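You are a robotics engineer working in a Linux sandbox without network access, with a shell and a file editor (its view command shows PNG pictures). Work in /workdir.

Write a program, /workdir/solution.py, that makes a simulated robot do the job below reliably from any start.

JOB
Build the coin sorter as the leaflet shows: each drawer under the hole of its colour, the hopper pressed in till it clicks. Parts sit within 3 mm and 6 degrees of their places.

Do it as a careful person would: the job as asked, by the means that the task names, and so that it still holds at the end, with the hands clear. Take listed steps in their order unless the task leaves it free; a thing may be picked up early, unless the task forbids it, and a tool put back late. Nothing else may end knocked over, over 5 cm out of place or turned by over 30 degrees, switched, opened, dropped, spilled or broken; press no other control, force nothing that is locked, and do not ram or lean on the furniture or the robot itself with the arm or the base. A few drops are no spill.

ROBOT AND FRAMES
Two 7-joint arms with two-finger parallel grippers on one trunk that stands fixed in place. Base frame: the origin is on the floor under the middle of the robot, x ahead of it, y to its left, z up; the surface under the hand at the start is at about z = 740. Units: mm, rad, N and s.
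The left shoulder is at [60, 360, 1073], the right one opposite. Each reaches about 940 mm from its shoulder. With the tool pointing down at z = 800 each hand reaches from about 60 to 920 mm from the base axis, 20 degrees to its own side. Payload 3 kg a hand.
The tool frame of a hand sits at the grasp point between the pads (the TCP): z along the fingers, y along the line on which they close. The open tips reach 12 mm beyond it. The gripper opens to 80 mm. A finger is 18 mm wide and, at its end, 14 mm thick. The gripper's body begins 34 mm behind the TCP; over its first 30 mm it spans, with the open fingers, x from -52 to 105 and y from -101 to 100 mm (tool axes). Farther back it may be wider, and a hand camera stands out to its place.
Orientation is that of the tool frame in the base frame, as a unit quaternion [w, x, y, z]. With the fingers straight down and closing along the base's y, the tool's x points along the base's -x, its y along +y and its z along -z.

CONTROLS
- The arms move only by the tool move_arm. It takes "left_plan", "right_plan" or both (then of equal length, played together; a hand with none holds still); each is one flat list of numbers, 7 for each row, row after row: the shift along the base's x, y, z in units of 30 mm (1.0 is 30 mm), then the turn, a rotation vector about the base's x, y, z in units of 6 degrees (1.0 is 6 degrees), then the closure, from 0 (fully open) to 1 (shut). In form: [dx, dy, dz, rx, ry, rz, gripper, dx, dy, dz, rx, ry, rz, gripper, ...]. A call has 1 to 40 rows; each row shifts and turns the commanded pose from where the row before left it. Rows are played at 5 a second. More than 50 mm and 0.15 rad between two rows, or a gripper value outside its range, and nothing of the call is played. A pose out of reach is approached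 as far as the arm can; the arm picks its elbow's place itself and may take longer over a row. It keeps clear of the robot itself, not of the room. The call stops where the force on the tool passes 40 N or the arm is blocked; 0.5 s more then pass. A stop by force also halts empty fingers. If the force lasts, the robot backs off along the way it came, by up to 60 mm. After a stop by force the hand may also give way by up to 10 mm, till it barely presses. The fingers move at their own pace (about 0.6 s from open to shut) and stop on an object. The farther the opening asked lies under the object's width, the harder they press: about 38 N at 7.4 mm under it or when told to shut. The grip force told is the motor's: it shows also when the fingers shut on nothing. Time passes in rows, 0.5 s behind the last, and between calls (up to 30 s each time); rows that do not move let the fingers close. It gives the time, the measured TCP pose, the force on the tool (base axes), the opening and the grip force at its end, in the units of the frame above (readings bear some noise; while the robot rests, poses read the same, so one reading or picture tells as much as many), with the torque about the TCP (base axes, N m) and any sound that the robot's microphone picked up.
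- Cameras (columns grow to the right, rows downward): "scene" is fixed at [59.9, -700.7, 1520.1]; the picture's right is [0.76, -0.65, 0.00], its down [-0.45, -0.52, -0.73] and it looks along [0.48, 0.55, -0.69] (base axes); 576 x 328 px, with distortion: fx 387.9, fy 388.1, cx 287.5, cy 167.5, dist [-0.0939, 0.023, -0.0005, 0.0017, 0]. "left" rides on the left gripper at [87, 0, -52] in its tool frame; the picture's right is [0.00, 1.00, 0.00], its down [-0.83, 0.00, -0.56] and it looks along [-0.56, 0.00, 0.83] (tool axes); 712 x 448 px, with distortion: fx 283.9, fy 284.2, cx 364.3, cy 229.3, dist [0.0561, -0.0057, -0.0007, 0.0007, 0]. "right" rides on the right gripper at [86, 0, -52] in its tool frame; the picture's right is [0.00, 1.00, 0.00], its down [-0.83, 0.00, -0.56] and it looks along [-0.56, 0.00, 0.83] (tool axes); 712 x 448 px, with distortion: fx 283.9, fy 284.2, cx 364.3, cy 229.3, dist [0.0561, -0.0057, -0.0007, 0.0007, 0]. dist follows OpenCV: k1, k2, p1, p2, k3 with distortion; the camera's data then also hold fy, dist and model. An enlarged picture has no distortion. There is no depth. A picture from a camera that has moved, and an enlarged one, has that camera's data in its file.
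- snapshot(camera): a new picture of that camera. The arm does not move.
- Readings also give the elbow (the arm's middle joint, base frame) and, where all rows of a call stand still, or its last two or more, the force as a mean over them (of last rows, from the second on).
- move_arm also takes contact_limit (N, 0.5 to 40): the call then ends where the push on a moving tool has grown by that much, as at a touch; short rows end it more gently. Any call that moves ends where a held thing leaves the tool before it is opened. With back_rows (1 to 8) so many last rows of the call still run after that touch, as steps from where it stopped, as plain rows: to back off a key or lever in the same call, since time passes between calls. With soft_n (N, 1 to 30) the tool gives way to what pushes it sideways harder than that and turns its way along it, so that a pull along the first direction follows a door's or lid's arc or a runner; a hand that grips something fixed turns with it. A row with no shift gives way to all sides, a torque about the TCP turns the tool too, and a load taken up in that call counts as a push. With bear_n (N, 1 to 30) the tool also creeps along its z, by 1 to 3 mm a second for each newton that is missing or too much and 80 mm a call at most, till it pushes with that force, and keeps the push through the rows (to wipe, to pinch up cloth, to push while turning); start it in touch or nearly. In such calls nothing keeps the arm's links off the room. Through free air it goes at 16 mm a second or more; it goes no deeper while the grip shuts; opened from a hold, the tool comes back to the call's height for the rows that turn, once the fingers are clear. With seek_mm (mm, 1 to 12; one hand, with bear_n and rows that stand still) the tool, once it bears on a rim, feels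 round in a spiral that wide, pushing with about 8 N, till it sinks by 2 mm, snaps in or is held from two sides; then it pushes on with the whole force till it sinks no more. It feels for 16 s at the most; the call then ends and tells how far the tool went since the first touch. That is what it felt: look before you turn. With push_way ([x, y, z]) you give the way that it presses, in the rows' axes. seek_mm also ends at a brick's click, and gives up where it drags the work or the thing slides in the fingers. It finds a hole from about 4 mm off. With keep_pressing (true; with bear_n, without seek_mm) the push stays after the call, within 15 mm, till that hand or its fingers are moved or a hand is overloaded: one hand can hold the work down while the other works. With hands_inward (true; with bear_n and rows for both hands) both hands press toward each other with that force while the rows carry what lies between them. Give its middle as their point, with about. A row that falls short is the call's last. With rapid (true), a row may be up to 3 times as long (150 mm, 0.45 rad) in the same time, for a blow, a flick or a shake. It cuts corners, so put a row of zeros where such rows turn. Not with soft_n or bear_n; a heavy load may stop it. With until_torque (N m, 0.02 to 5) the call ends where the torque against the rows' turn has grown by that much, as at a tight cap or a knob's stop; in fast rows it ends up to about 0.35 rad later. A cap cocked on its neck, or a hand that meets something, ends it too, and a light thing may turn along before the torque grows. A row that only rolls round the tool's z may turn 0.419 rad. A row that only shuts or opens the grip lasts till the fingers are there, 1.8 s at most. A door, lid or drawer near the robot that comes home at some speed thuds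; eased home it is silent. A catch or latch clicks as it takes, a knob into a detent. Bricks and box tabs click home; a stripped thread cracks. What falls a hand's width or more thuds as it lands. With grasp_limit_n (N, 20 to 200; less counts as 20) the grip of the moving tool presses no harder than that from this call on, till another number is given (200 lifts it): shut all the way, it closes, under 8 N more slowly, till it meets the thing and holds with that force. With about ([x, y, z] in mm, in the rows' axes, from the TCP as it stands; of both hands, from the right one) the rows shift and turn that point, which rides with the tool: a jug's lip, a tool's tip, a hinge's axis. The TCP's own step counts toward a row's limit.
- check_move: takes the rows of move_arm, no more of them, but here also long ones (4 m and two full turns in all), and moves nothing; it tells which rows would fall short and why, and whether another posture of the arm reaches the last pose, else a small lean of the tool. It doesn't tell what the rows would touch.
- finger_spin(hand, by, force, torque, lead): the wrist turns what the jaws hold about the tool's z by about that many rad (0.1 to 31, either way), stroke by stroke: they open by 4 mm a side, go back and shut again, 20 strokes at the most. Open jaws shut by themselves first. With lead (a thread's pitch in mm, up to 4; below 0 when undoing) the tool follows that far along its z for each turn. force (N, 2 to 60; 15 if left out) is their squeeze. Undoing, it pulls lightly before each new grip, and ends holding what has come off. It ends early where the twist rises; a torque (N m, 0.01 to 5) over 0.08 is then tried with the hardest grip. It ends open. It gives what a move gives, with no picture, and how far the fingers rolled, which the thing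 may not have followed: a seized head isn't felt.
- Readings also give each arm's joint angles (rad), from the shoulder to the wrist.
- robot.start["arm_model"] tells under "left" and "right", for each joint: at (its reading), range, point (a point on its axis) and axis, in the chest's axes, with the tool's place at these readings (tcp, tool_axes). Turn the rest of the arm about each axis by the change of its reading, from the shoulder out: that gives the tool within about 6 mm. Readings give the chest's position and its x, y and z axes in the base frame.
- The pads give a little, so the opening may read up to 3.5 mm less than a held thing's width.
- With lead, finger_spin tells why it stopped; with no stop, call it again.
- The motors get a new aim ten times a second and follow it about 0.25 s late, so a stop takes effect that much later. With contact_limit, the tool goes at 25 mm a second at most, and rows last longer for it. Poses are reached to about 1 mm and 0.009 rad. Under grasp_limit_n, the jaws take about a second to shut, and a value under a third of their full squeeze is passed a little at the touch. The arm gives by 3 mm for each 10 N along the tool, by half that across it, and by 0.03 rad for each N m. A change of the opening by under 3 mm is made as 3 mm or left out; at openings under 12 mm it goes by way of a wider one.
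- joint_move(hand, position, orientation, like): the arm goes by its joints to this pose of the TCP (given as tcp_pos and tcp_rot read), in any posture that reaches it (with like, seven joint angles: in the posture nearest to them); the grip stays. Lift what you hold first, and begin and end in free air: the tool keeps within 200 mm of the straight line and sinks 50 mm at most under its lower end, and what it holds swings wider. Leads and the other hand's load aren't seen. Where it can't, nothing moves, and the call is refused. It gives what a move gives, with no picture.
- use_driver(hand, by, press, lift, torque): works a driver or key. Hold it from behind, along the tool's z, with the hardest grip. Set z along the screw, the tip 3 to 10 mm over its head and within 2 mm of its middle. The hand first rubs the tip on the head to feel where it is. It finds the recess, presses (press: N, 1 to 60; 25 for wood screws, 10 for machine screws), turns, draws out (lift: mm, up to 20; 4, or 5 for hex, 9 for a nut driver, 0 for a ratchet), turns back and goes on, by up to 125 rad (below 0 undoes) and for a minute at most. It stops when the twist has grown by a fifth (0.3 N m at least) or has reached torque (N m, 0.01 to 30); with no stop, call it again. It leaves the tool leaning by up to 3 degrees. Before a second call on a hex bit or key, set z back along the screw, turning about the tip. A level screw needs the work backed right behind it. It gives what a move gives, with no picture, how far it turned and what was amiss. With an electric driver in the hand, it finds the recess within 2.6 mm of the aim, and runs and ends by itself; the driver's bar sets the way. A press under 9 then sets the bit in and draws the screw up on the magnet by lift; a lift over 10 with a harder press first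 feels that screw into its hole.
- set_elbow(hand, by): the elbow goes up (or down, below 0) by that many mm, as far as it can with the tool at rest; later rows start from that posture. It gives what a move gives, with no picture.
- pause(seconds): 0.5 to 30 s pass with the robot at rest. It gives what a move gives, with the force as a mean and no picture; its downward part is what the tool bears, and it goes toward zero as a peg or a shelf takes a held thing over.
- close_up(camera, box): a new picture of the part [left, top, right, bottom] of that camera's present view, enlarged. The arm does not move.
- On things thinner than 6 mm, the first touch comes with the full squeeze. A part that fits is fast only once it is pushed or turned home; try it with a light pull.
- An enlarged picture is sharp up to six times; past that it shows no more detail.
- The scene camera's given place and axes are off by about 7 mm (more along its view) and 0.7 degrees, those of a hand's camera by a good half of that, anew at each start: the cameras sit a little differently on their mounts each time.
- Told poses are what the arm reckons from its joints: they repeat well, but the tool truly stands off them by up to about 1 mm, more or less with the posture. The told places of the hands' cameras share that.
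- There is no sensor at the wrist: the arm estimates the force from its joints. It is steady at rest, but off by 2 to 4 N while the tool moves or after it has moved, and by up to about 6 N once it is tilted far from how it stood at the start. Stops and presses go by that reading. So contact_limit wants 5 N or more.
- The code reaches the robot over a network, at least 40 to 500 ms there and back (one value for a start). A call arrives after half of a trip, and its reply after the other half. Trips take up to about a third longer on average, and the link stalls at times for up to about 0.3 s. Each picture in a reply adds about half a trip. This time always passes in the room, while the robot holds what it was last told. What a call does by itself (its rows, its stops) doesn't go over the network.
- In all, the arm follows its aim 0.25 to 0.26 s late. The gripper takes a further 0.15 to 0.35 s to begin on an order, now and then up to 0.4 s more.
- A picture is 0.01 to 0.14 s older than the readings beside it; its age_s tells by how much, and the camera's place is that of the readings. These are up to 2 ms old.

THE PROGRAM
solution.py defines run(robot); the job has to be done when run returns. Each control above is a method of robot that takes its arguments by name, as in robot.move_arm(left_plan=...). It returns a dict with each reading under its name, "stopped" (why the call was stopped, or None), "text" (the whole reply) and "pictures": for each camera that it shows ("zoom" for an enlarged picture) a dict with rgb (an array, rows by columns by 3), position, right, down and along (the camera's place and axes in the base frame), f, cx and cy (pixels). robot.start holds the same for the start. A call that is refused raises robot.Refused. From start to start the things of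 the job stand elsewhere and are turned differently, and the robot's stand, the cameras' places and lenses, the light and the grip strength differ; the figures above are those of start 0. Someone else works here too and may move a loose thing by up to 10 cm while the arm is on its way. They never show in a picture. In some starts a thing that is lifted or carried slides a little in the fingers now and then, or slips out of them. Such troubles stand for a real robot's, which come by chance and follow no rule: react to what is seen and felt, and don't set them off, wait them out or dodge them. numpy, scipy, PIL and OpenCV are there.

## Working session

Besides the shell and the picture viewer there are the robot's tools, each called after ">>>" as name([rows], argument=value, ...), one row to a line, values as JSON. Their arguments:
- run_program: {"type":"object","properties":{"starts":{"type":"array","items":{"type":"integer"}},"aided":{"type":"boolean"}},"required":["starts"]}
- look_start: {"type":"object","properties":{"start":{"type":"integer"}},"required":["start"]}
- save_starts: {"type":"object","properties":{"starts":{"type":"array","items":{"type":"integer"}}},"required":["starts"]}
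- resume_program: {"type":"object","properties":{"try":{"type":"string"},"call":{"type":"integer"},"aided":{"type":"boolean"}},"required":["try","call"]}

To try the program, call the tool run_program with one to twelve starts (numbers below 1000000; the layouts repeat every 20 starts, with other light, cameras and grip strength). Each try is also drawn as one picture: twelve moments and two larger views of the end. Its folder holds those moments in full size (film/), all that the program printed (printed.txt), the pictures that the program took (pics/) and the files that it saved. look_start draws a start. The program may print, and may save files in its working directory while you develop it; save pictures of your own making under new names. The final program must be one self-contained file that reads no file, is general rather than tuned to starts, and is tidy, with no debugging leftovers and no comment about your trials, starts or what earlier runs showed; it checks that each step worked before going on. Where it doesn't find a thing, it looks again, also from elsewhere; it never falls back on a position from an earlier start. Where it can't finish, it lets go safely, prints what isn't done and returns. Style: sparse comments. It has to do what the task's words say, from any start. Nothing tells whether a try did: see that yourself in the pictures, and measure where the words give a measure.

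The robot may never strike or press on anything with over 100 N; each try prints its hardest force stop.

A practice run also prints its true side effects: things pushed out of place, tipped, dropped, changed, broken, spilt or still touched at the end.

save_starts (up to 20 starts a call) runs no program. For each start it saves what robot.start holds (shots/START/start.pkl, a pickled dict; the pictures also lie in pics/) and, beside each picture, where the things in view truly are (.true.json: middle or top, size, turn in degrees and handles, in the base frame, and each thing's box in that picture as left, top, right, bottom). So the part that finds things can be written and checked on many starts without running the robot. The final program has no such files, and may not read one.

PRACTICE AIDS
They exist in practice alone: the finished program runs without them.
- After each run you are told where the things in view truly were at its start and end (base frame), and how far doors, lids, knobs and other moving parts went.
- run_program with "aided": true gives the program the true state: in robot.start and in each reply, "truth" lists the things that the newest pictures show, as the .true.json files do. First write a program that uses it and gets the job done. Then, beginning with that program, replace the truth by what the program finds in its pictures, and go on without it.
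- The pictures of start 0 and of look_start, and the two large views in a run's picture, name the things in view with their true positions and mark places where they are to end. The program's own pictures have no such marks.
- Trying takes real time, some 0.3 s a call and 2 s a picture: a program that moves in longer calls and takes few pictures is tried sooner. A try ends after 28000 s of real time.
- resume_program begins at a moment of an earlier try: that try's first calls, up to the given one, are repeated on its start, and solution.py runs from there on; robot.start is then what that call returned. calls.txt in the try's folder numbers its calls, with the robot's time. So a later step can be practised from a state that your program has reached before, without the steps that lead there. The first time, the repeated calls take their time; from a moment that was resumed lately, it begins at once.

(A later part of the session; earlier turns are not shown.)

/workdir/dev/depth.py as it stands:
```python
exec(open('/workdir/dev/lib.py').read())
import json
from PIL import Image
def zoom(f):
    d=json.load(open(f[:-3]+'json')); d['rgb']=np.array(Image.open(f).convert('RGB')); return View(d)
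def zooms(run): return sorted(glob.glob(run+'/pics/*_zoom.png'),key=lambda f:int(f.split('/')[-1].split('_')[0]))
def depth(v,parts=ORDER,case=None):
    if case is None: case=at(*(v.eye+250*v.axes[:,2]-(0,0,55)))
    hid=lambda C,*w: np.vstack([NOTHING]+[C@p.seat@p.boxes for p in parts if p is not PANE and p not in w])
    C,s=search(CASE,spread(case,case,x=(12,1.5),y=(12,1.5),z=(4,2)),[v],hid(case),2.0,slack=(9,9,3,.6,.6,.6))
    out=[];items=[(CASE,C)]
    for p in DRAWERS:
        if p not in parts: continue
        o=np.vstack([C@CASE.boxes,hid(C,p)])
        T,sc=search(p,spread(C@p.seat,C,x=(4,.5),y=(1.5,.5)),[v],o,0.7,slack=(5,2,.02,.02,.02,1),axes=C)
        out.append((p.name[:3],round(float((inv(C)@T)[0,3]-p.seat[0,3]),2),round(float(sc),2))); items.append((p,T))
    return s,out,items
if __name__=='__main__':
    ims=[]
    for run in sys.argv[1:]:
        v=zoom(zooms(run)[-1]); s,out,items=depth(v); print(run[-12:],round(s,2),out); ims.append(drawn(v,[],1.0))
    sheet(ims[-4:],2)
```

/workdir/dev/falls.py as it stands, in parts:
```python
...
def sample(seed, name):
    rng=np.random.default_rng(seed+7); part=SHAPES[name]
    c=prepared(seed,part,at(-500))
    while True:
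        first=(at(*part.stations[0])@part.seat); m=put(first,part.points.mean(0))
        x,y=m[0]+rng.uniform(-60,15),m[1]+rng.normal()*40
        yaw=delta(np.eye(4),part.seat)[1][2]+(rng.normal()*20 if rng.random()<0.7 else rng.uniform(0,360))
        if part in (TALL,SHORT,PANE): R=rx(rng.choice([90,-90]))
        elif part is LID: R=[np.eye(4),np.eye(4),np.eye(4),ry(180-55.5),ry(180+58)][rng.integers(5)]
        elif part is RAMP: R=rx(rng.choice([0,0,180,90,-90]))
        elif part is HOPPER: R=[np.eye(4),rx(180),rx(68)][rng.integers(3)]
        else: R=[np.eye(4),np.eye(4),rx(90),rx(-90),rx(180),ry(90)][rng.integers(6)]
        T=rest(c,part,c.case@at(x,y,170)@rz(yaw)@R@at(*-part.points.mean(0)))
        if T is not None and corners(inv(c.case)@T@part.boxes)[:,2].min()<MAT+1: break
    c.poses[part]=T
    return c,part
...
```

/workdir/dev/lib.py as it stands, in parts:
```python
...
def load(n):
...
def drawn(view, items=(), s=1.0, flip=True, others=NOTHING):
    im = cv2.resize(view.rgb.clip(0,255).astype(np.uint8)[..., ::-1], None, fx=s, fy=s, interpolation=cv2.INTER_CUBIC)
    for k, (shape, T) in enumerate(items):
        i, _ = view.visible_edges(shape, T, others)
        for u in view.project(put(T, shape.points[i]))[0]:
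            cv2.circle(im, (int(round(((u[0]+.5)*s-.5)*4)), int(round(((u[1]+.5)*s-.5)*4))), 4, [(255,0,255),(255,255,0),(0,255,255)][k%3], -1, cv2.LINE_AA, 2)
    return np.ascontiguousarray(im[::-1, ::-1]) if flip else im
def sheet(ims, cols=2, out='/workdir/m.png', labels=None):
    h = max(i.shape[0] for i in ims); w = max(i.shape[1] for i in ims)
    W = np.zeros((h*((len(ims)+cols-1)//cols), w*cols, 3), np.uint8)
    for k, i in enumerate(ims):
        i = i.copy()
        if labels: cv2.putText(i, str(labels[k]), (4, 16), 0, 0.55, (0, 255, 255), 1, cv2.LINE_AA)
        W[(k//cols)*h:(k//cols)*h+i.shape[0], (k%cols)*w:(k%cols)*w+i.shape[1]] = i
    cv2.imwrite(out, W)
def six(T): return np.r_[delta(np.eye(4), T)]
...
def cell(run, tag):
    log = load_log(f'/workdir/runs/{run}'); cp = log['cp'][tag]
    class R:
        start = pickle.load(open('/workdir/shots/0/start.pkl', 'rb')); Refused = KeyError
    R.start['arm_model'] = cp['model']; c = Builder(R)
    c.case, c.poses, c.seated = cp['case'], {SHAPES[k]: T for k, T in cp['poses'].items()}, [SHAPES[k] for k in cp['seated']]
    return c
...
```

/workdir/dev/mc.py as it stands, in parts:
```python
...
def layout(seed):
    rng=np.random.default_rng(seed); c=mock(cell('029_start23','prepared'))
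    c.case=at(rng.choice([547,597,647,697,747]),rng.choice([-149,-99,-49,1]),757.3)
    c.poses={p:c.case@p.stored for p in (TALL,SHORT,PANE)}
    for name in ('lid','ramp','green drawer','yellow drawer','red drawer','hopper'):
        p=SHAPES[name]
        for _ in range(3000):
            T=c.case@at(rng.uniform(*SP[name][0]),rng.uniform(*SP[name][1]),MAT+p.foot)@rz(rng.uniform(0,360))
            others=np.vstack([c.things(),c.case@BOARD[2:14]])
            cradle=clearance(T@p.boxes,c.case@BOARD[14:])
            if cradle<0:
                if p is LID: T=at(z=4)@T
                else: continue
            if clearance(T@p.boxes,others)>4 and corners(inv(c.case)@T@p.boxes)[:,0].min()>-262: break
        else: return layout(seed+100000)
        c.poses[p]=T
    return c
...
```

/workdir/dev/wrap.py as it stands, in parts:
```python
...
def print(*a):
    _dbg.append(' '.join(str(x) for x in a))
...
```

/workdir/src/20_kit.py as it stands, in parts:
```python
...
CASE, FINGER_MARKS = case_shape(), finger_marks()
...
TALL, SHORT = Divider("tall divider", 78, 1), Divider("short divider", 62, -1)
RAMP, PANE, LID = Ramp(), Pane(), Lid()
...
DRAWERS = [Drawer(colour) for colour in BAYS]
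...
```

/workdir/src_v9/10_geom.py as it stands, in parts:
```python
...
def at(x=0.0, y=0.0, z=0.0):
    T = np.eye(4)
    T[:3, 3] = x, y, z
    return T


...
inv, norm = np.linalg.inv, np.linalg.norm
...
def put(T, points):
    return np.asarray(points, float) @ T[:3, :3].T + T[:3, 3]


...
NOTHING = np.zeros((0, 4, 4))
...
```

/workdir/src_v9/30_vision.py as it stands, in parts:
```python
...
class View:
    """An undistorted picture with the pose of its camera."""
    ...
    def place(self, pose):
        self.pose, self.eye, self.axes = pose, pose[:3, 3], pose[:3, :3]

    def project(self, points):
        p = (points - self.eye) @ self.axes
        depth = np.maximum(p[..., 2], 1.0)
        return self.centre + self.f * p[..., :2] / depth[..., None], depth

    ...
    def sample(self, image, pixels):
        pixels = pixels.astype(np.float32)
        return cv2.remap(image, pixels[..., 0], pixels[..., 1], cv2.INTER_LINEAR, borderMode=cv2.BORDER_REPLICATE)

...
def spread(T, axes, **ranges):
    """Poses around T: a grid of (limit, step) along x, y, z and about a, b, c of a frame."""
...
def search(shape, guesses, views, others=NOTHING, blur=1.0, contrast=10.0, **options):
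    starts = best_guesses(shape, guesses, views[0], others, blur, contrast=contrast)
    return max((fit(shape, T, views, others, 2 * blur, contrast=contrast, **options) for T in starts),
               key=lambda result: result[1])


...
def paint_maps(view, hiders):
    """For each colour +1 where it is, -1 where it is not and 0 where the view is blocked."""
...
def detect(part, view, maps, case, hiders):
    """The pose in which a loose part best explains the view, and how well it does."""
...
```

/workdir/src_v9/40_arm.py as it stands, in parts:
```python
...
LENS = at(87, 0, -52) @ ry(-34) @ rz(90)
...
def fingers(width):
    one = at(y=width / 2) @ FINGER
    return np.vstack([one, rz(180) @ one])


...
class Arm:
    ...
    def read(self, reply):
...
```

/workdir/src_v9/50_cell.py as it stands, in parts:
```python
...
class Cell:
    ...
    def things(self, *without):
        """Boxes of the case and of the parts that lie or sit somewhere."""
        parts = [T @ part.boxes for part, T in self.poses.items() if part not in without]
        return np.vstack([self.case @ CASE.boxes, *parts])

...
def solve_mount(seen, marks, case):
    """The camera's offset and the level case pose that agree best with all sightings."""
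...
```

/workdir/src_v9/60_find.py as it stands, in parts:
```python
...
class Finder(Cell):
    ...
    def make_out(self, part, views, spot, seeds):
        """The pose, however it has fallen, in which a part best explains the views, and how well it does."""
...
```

View /workdir/m.png

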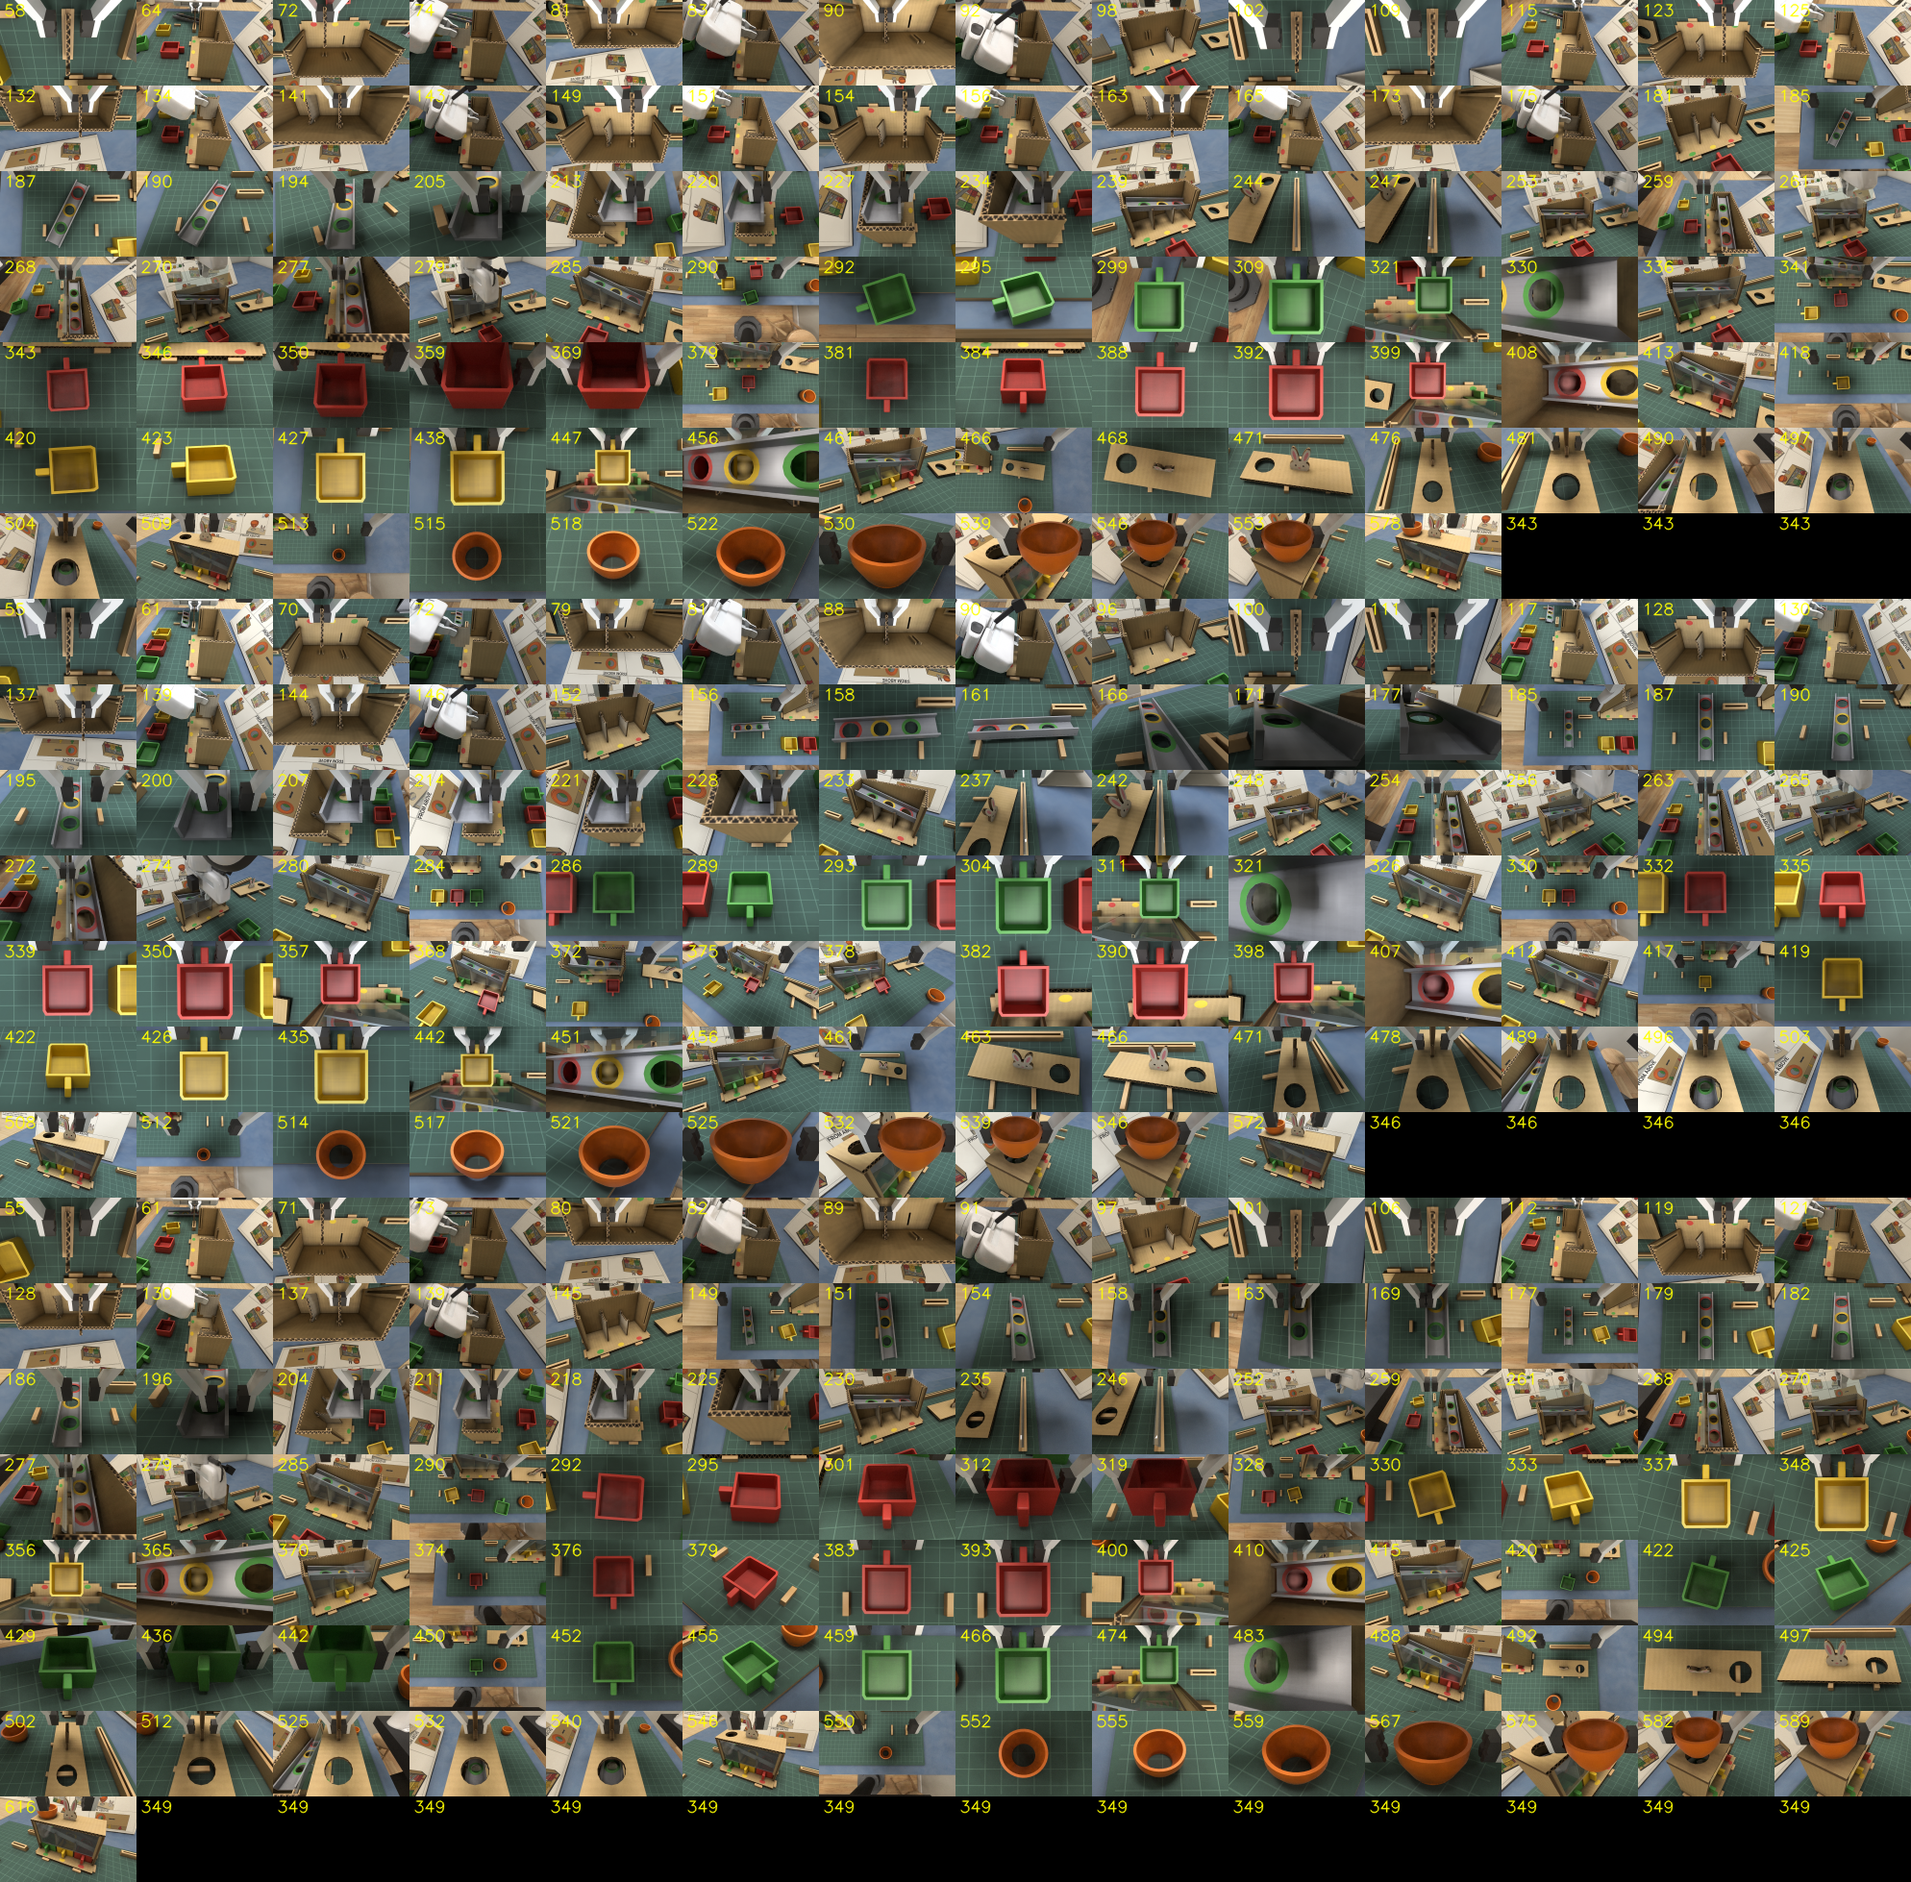

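View /workdir/m2.png

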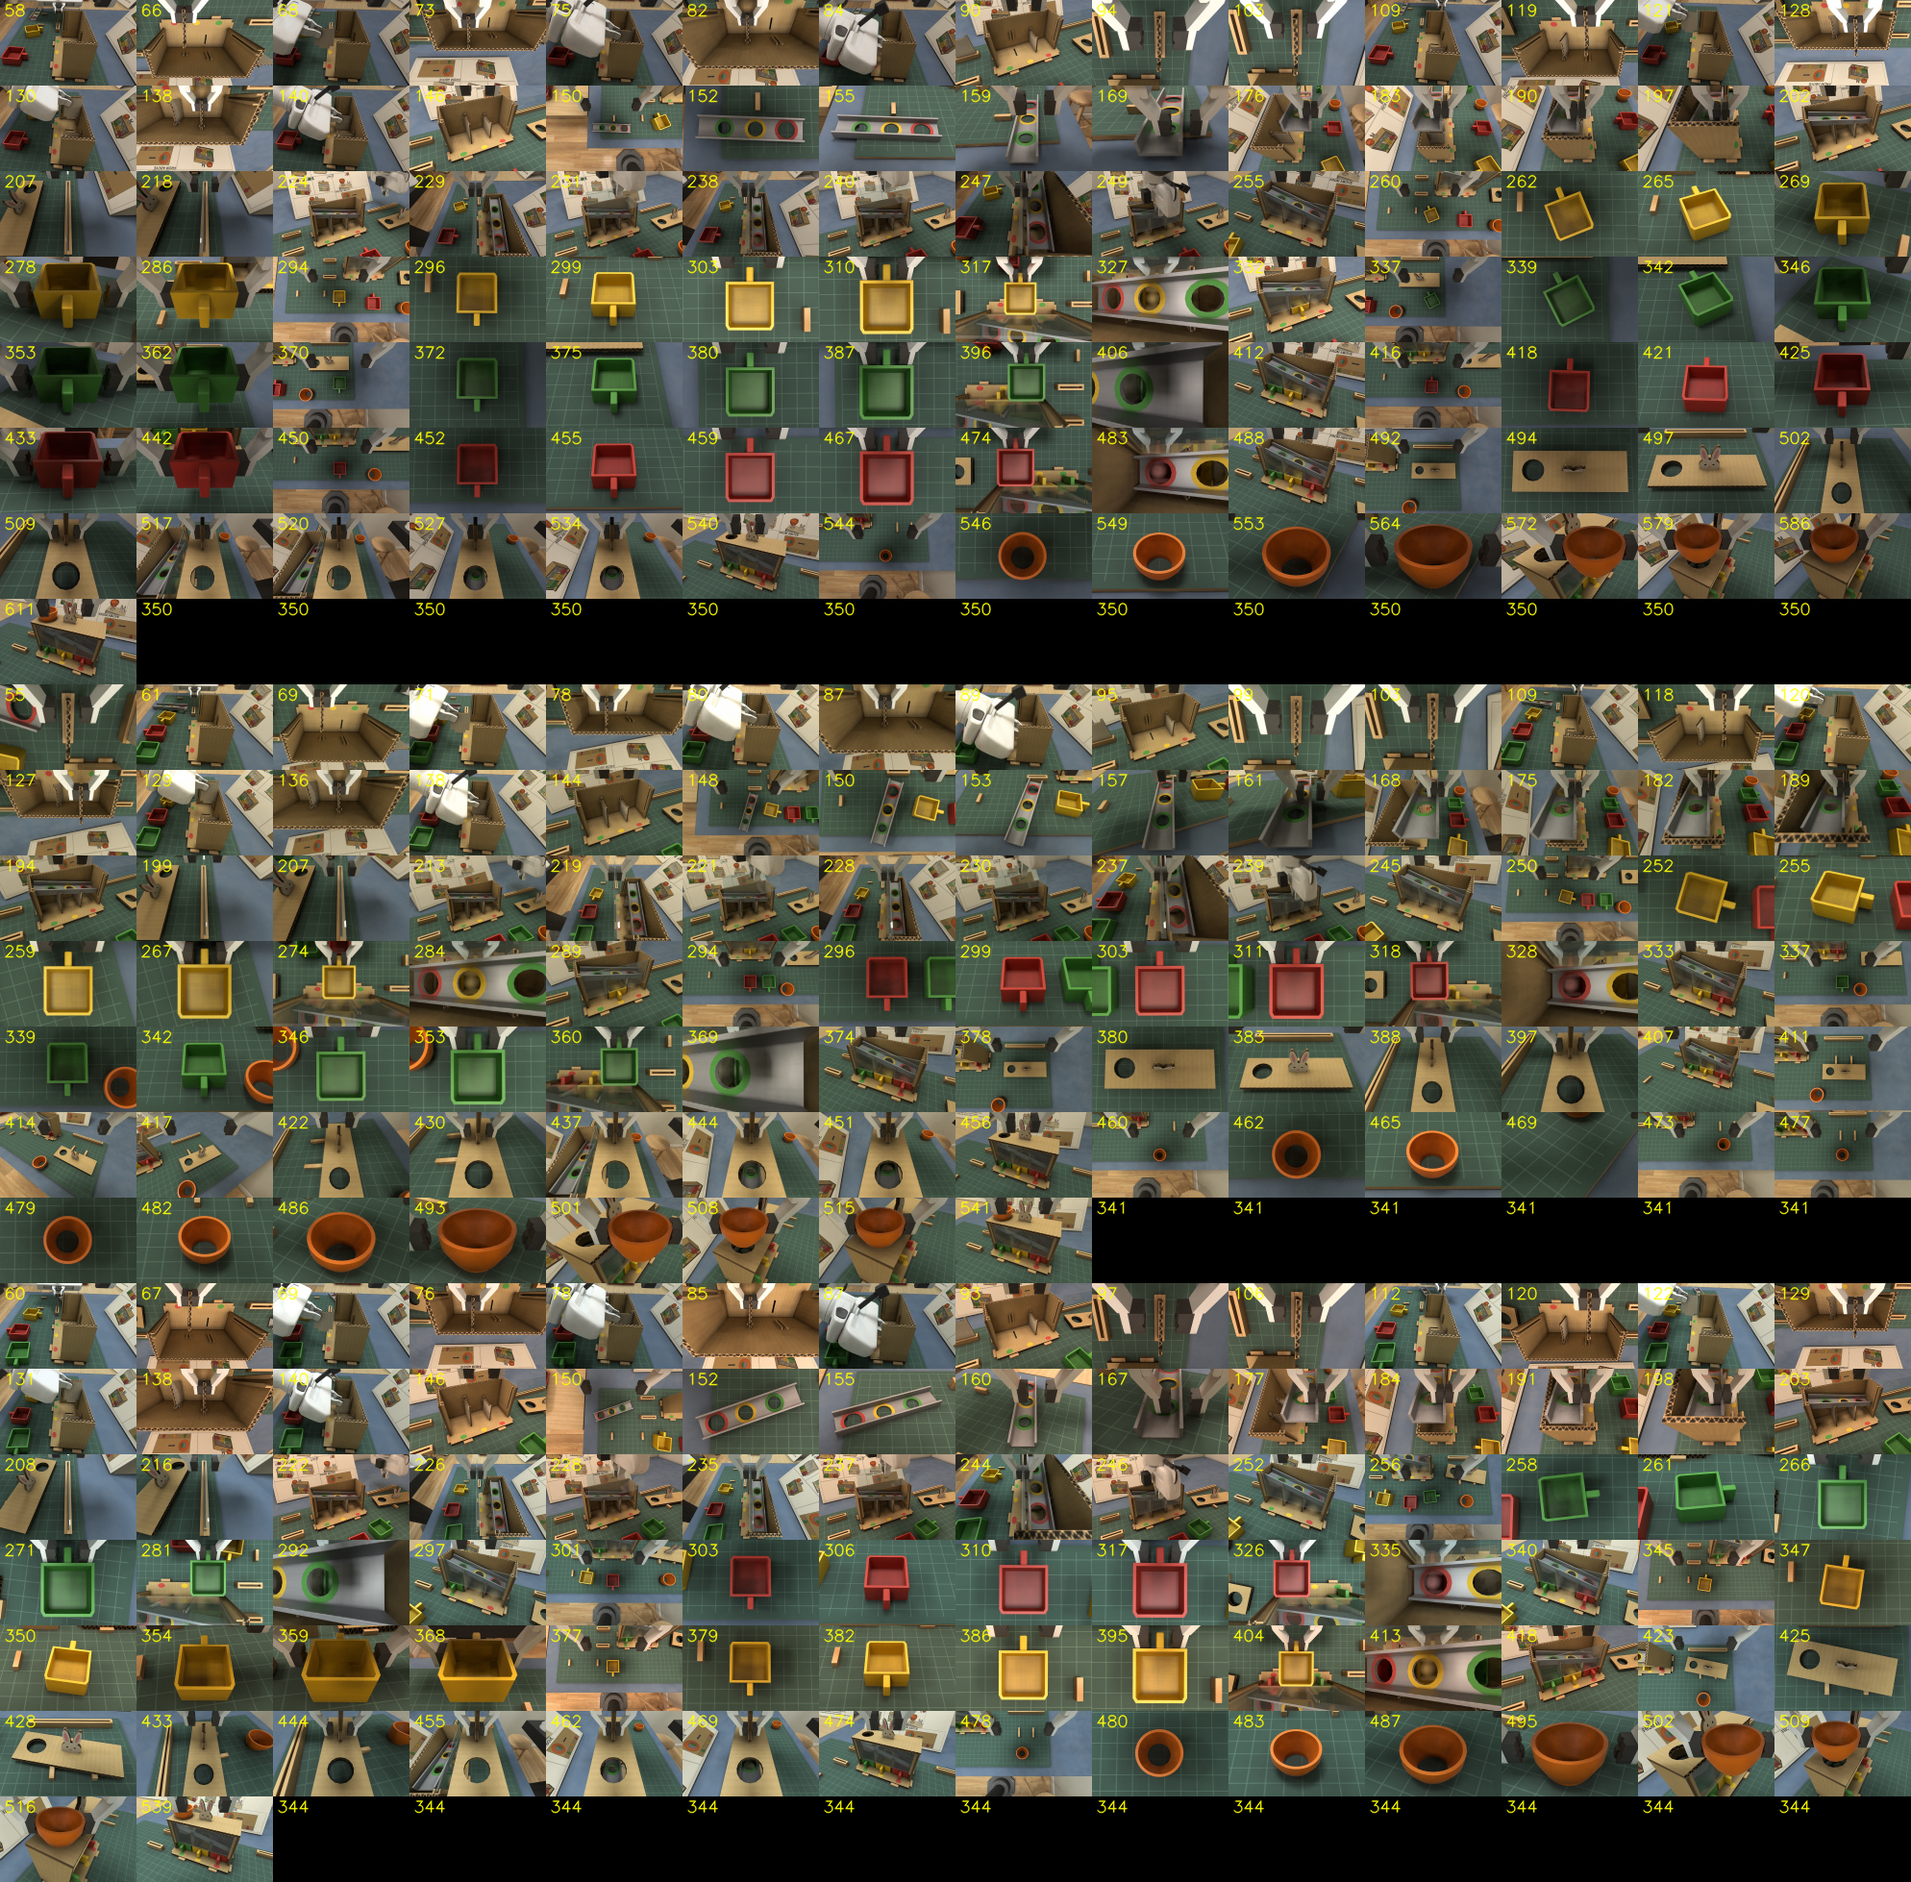

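View /workdir/m3.png

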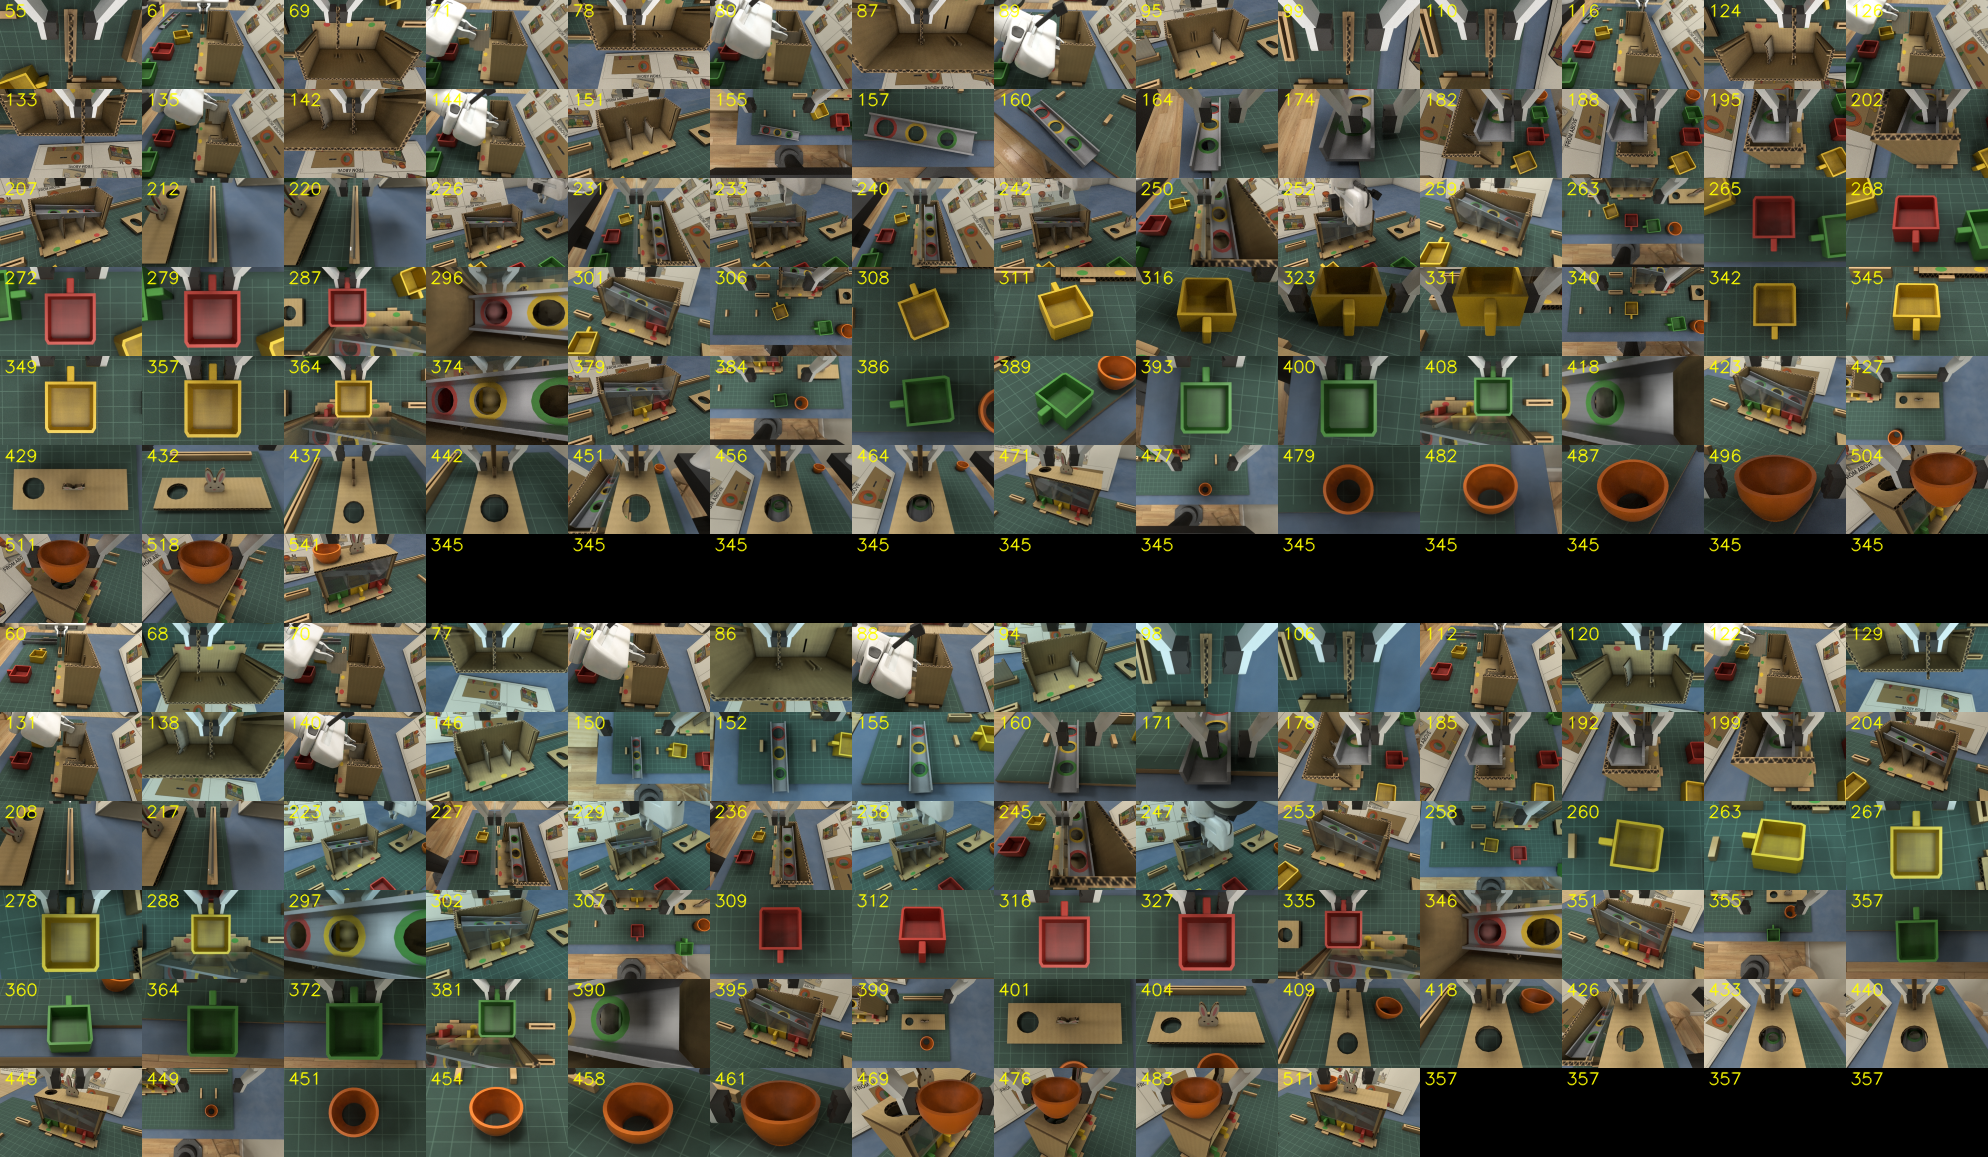

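```bash
cd /workdir; cat > /tmp/r.py <<'EOF'
exec(open('/workdir/dev/depth.py').read().split("if __name__")[0])
run='runs/050_start352'
calls=[l.split() for l in open(run+'/calls.txt')]; ups=[c for c in calls if c[-1]=='close_up']
Z={int(c[0]):f for c,f in zip(ups,zooms(run))}
case=at(547.3,-99,757.3)
print([k for k in Z if k<58])
# left camera's mount from its calibration views
seen=[]; mount=np.eye(4)
for k in [k for k in Z if 25<k<58]:
    v=zoom(Z[k]); across=at(*case[:3,3]-v.eye)@v.pose
    T,s=search(CASE,spread(case,across,x=(12,2),y=(12,2),z=(10,5)),[v],blur=2.0); print(k,v.eye,round(float(s),2),six(inv(case)@T))
    if s>0.85: seen.append((k,v.told,inv(v.pose)@T))
pickle.dump(seen,open('/tmp/seen.pkl','wb'))
EOF
python3 /tmp/r.py
```

```text
[4, 7, 10, 13, 16, 19, 22, 25, 29, 32, 35, 38, 41, 44, 48]
29 [ 294.9  469.6 1191.9] 0.0 [ 0.  0.  0.  0. -0.  0.]
32 [ 459.1  -98.5 1119.6] 0.89 [10.21 -3.89 -6.21 -0.38 -0.04 -0.18]
35 [362.  -98.7 985.1] 0.89 [12.48 -3.19 -1.03 -0.22 -0.06 -0.32]
38 [ 503.4   24.3 1073.6] 0.91 [  0.87 -10.16  -4.    -0.02   0.16  -0.2 ]
41 [ 547.9  -98.9 1062.9] 0.97 [-5.09  3.85 -8.41  0.32 -0.13 -0.05]
44 [ 412.8  151.7 1057.2] 0.93 [ 7.19 -2.56 -5.86 -0.24 -0.09 -0.01]
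48 [510.8  93.5 954.8] 0.0 [ 0.  0. -0.  0. -0.  0.]
```

```bash
cd /workdir; cat > /tmp/r.py <<'EOF'
exec(open('/workdir/dev/depth.py').read().split("if __name__")[0])
run='runs/050_start352'
calls=[l.split() for l in open(run+'/calls.txt')]; ups=[c for c in calls if c[-1]=='close_up']
Z={int(c[0]):f for c,f in zip(ups,zooms(run))}
seen=pickle.load(open('/tmp/seen.pkl','rb'))
mount,case=solve_mount([s[1:] for s in seen],None,at(547.3,-99,757.3)); print(six(mount),six(case))
v=zoom(Z[29]); tool=v.told@inv(LENS); v.place(v.told@mount)
white=v.project(put(tool,[(9,y,z) for y in (51.7,-51.7) for z in range(-3,9)]))[0]; gain=np.array((142,140,128))/np.median(v.sample(v.rgb,white[None])[0],0); print(gain)
def V(k):
    d=json.load(open(Z[k][:-3]+'json')); d['rgb']=np.array(Image.open(Z[k]).convert('RGB')); v=View(d,mount,NOTHING,gain); v.hands=v.told@inv(LENS)@fingers(80); return v
c=cell('029_start23','prepared'); c.case=case
G_,Y_,R_=DRAWERS
c.seated=[SHORT,TALL,RAMP,PANE,G_]; c.poses={p:case@p.seat for p in c.seated}
v=V(418); T,s=detect(Y_,v,paint_maps(v,c.things()),case,c.things()); print('yellow',s,six(inv(case)@T)); c.poses[Y_]=T
ims=[]
for ks,spot in (((506,509,512),(-110,250,0)),((548,551,554),(20,250,0)),((558,561,564),(-60,250,0))):
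    views=[V(k) for k in ks]; t=time.time()
    T,s=c.make_out(R_,views,put(case,spot),[]); print(ks,s,None if T is None else six(inv(case)@T),round(time.time()-t,1))
    ims+=[drawn(v,[] if T is None else [(R_,T)],0.9) for v in views]
sheet(ims,3)
EOF
OMP_NUM_THREADS=1 python3 /tmp/r.py
```

```text
[ 1.7  -5.96 -9.91  0.02  0.33 -0.06] [548.35 -98.61 759.02   0.     0.     0.  ]
[0.85 0.91 0.92]
yellow 0.94431937 [-112.49  246.24  -10.13   -1.17   -0.51    9.75]
(506, 509, 512) 0.9181944 [ -49.72  259.46   30.65  -35.52 -152.16   13.34] 5.8
(548, 551, 554) 0.95304364 [ -49.33  259.86   31.    -35.47 -152.12   13.33] 5.7
(558, 561, 564) 0.25473273 [-59.18 259.4   20.2   35.09 165.93  -7.42] 5.3
```

View /workdir/m.png

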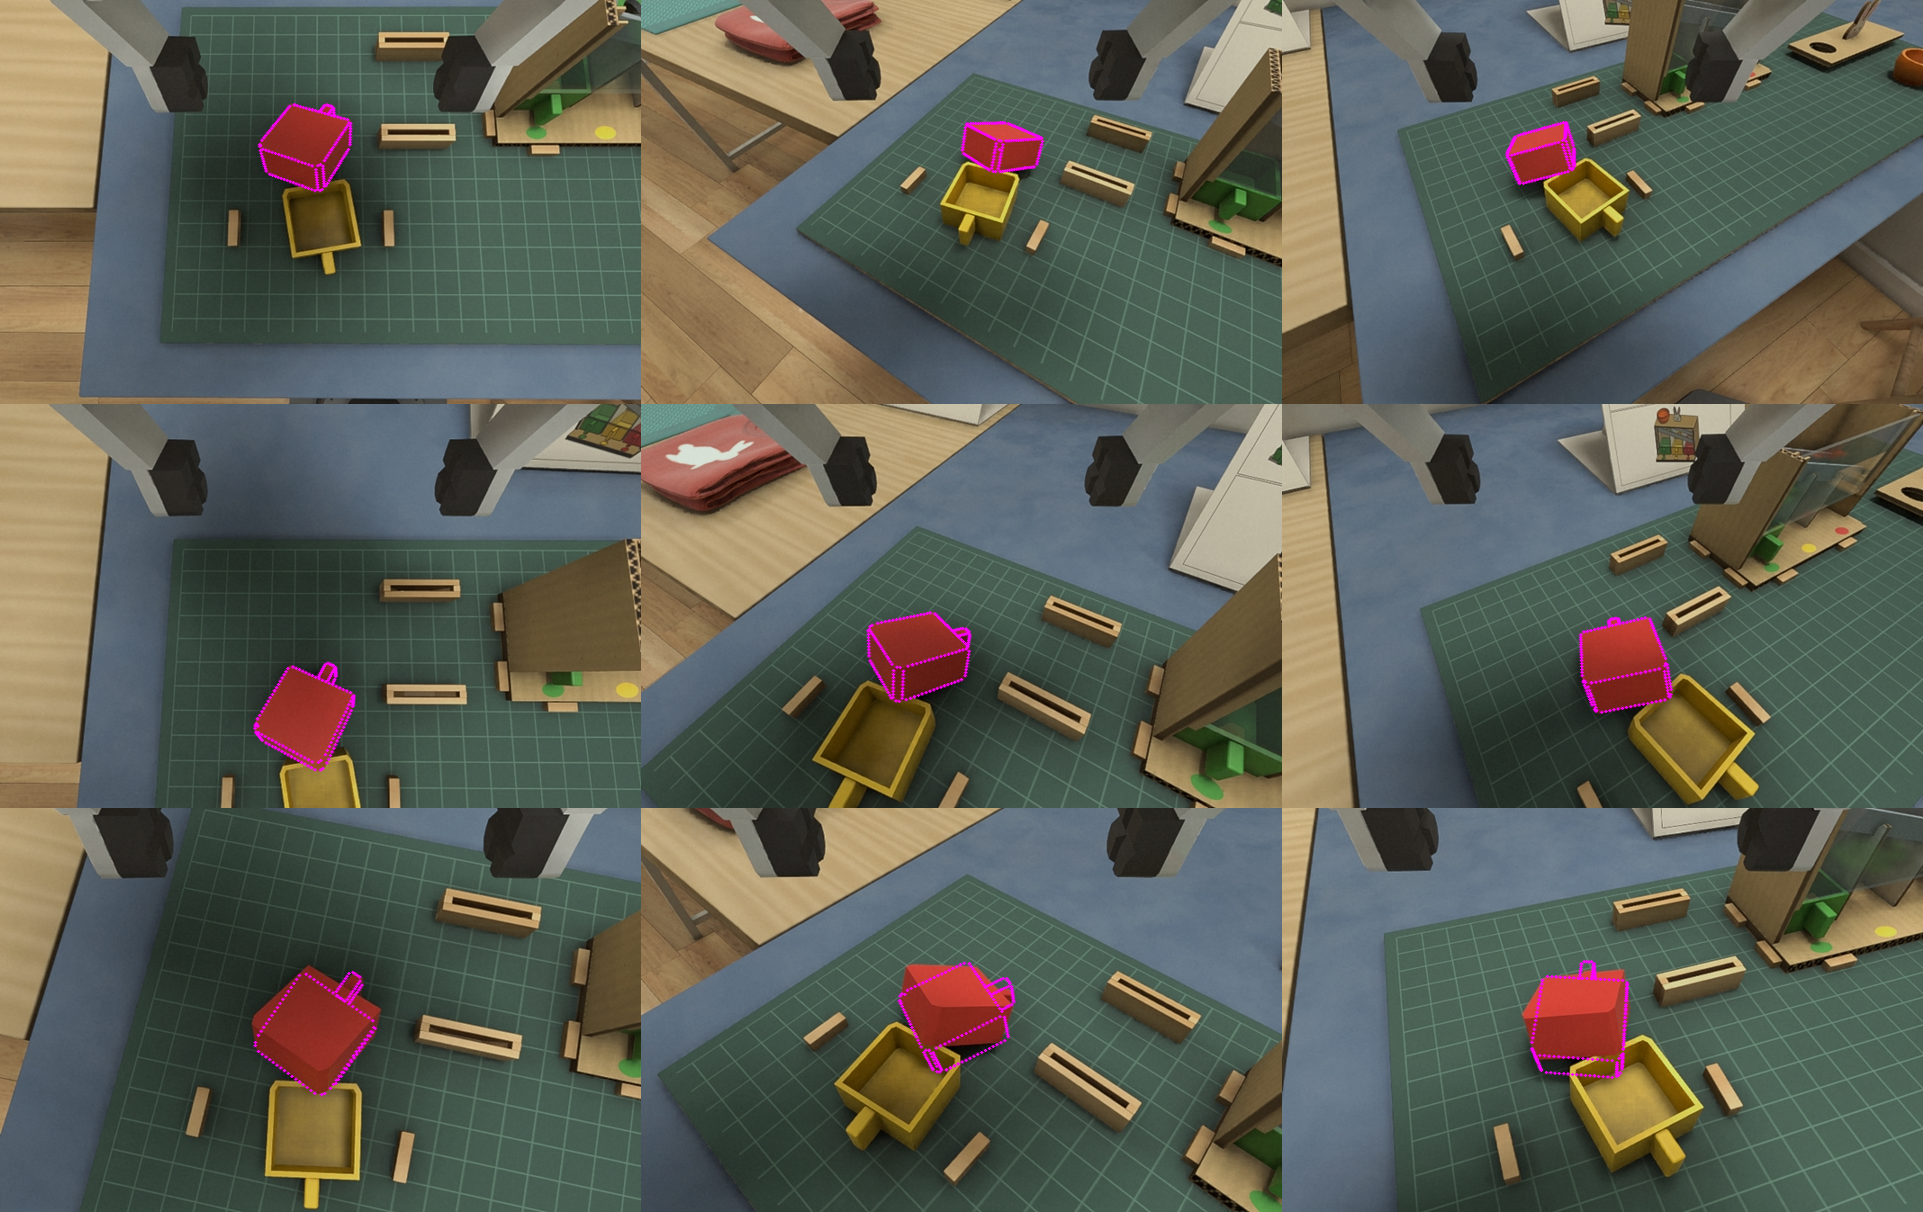

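```bash
cd /workdir; cat src/*.py | cmp - solution.py && cmp solution.py dev/final_v10.py && echo same; wc solution.py; python -m py_compile solution.py && echo compiles; grep -nE "open\(|pickle|truth|imwrite|\.save\(|np\.load|import " solution.py; echo ---; grep -n "#" solution.py | head -60; echo ---; grep -n "print(" solution.py; awk 'length>140{print FILENAME": "FNR": "length}' solution.py; ls runs | tail -5
```

```text
same
 1917 12078 98789 solution.py
compiles
6:import itertools
7:from collections import Counter, namedtuple
8:from contextlib import suppress
9:from functools import cache
11:import cv2
12:import numpy as np
13:from scipy.optimize import least_squares
14:from scipy.spatial.transform import Rotation
---
25:# ---------------------------------------------------------------- geometry
125:# ---------------------------------------------------------------- the kit
394:# ---------------------------------------------------------------- seeing
666:# ---------------------------------------------------------------- the arms
883:        # The camera's place is taken from the tool's, so that the two stay rigid with each other.
902:# ---------------------------------------------------------------- the work place
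1108:# ---------------------------------------------------------------- finding the parts
1346:# ---------------------------------------------------------------- taking and laying down
1652:# ---------------------------------------------------------------- building
---
1911:        print(f"Stopped, because {reason}. Not in place: {rest}.")
solution.py: 1540: 154
050_start347
050_start349
050_start350
050_start352
050_start357
```

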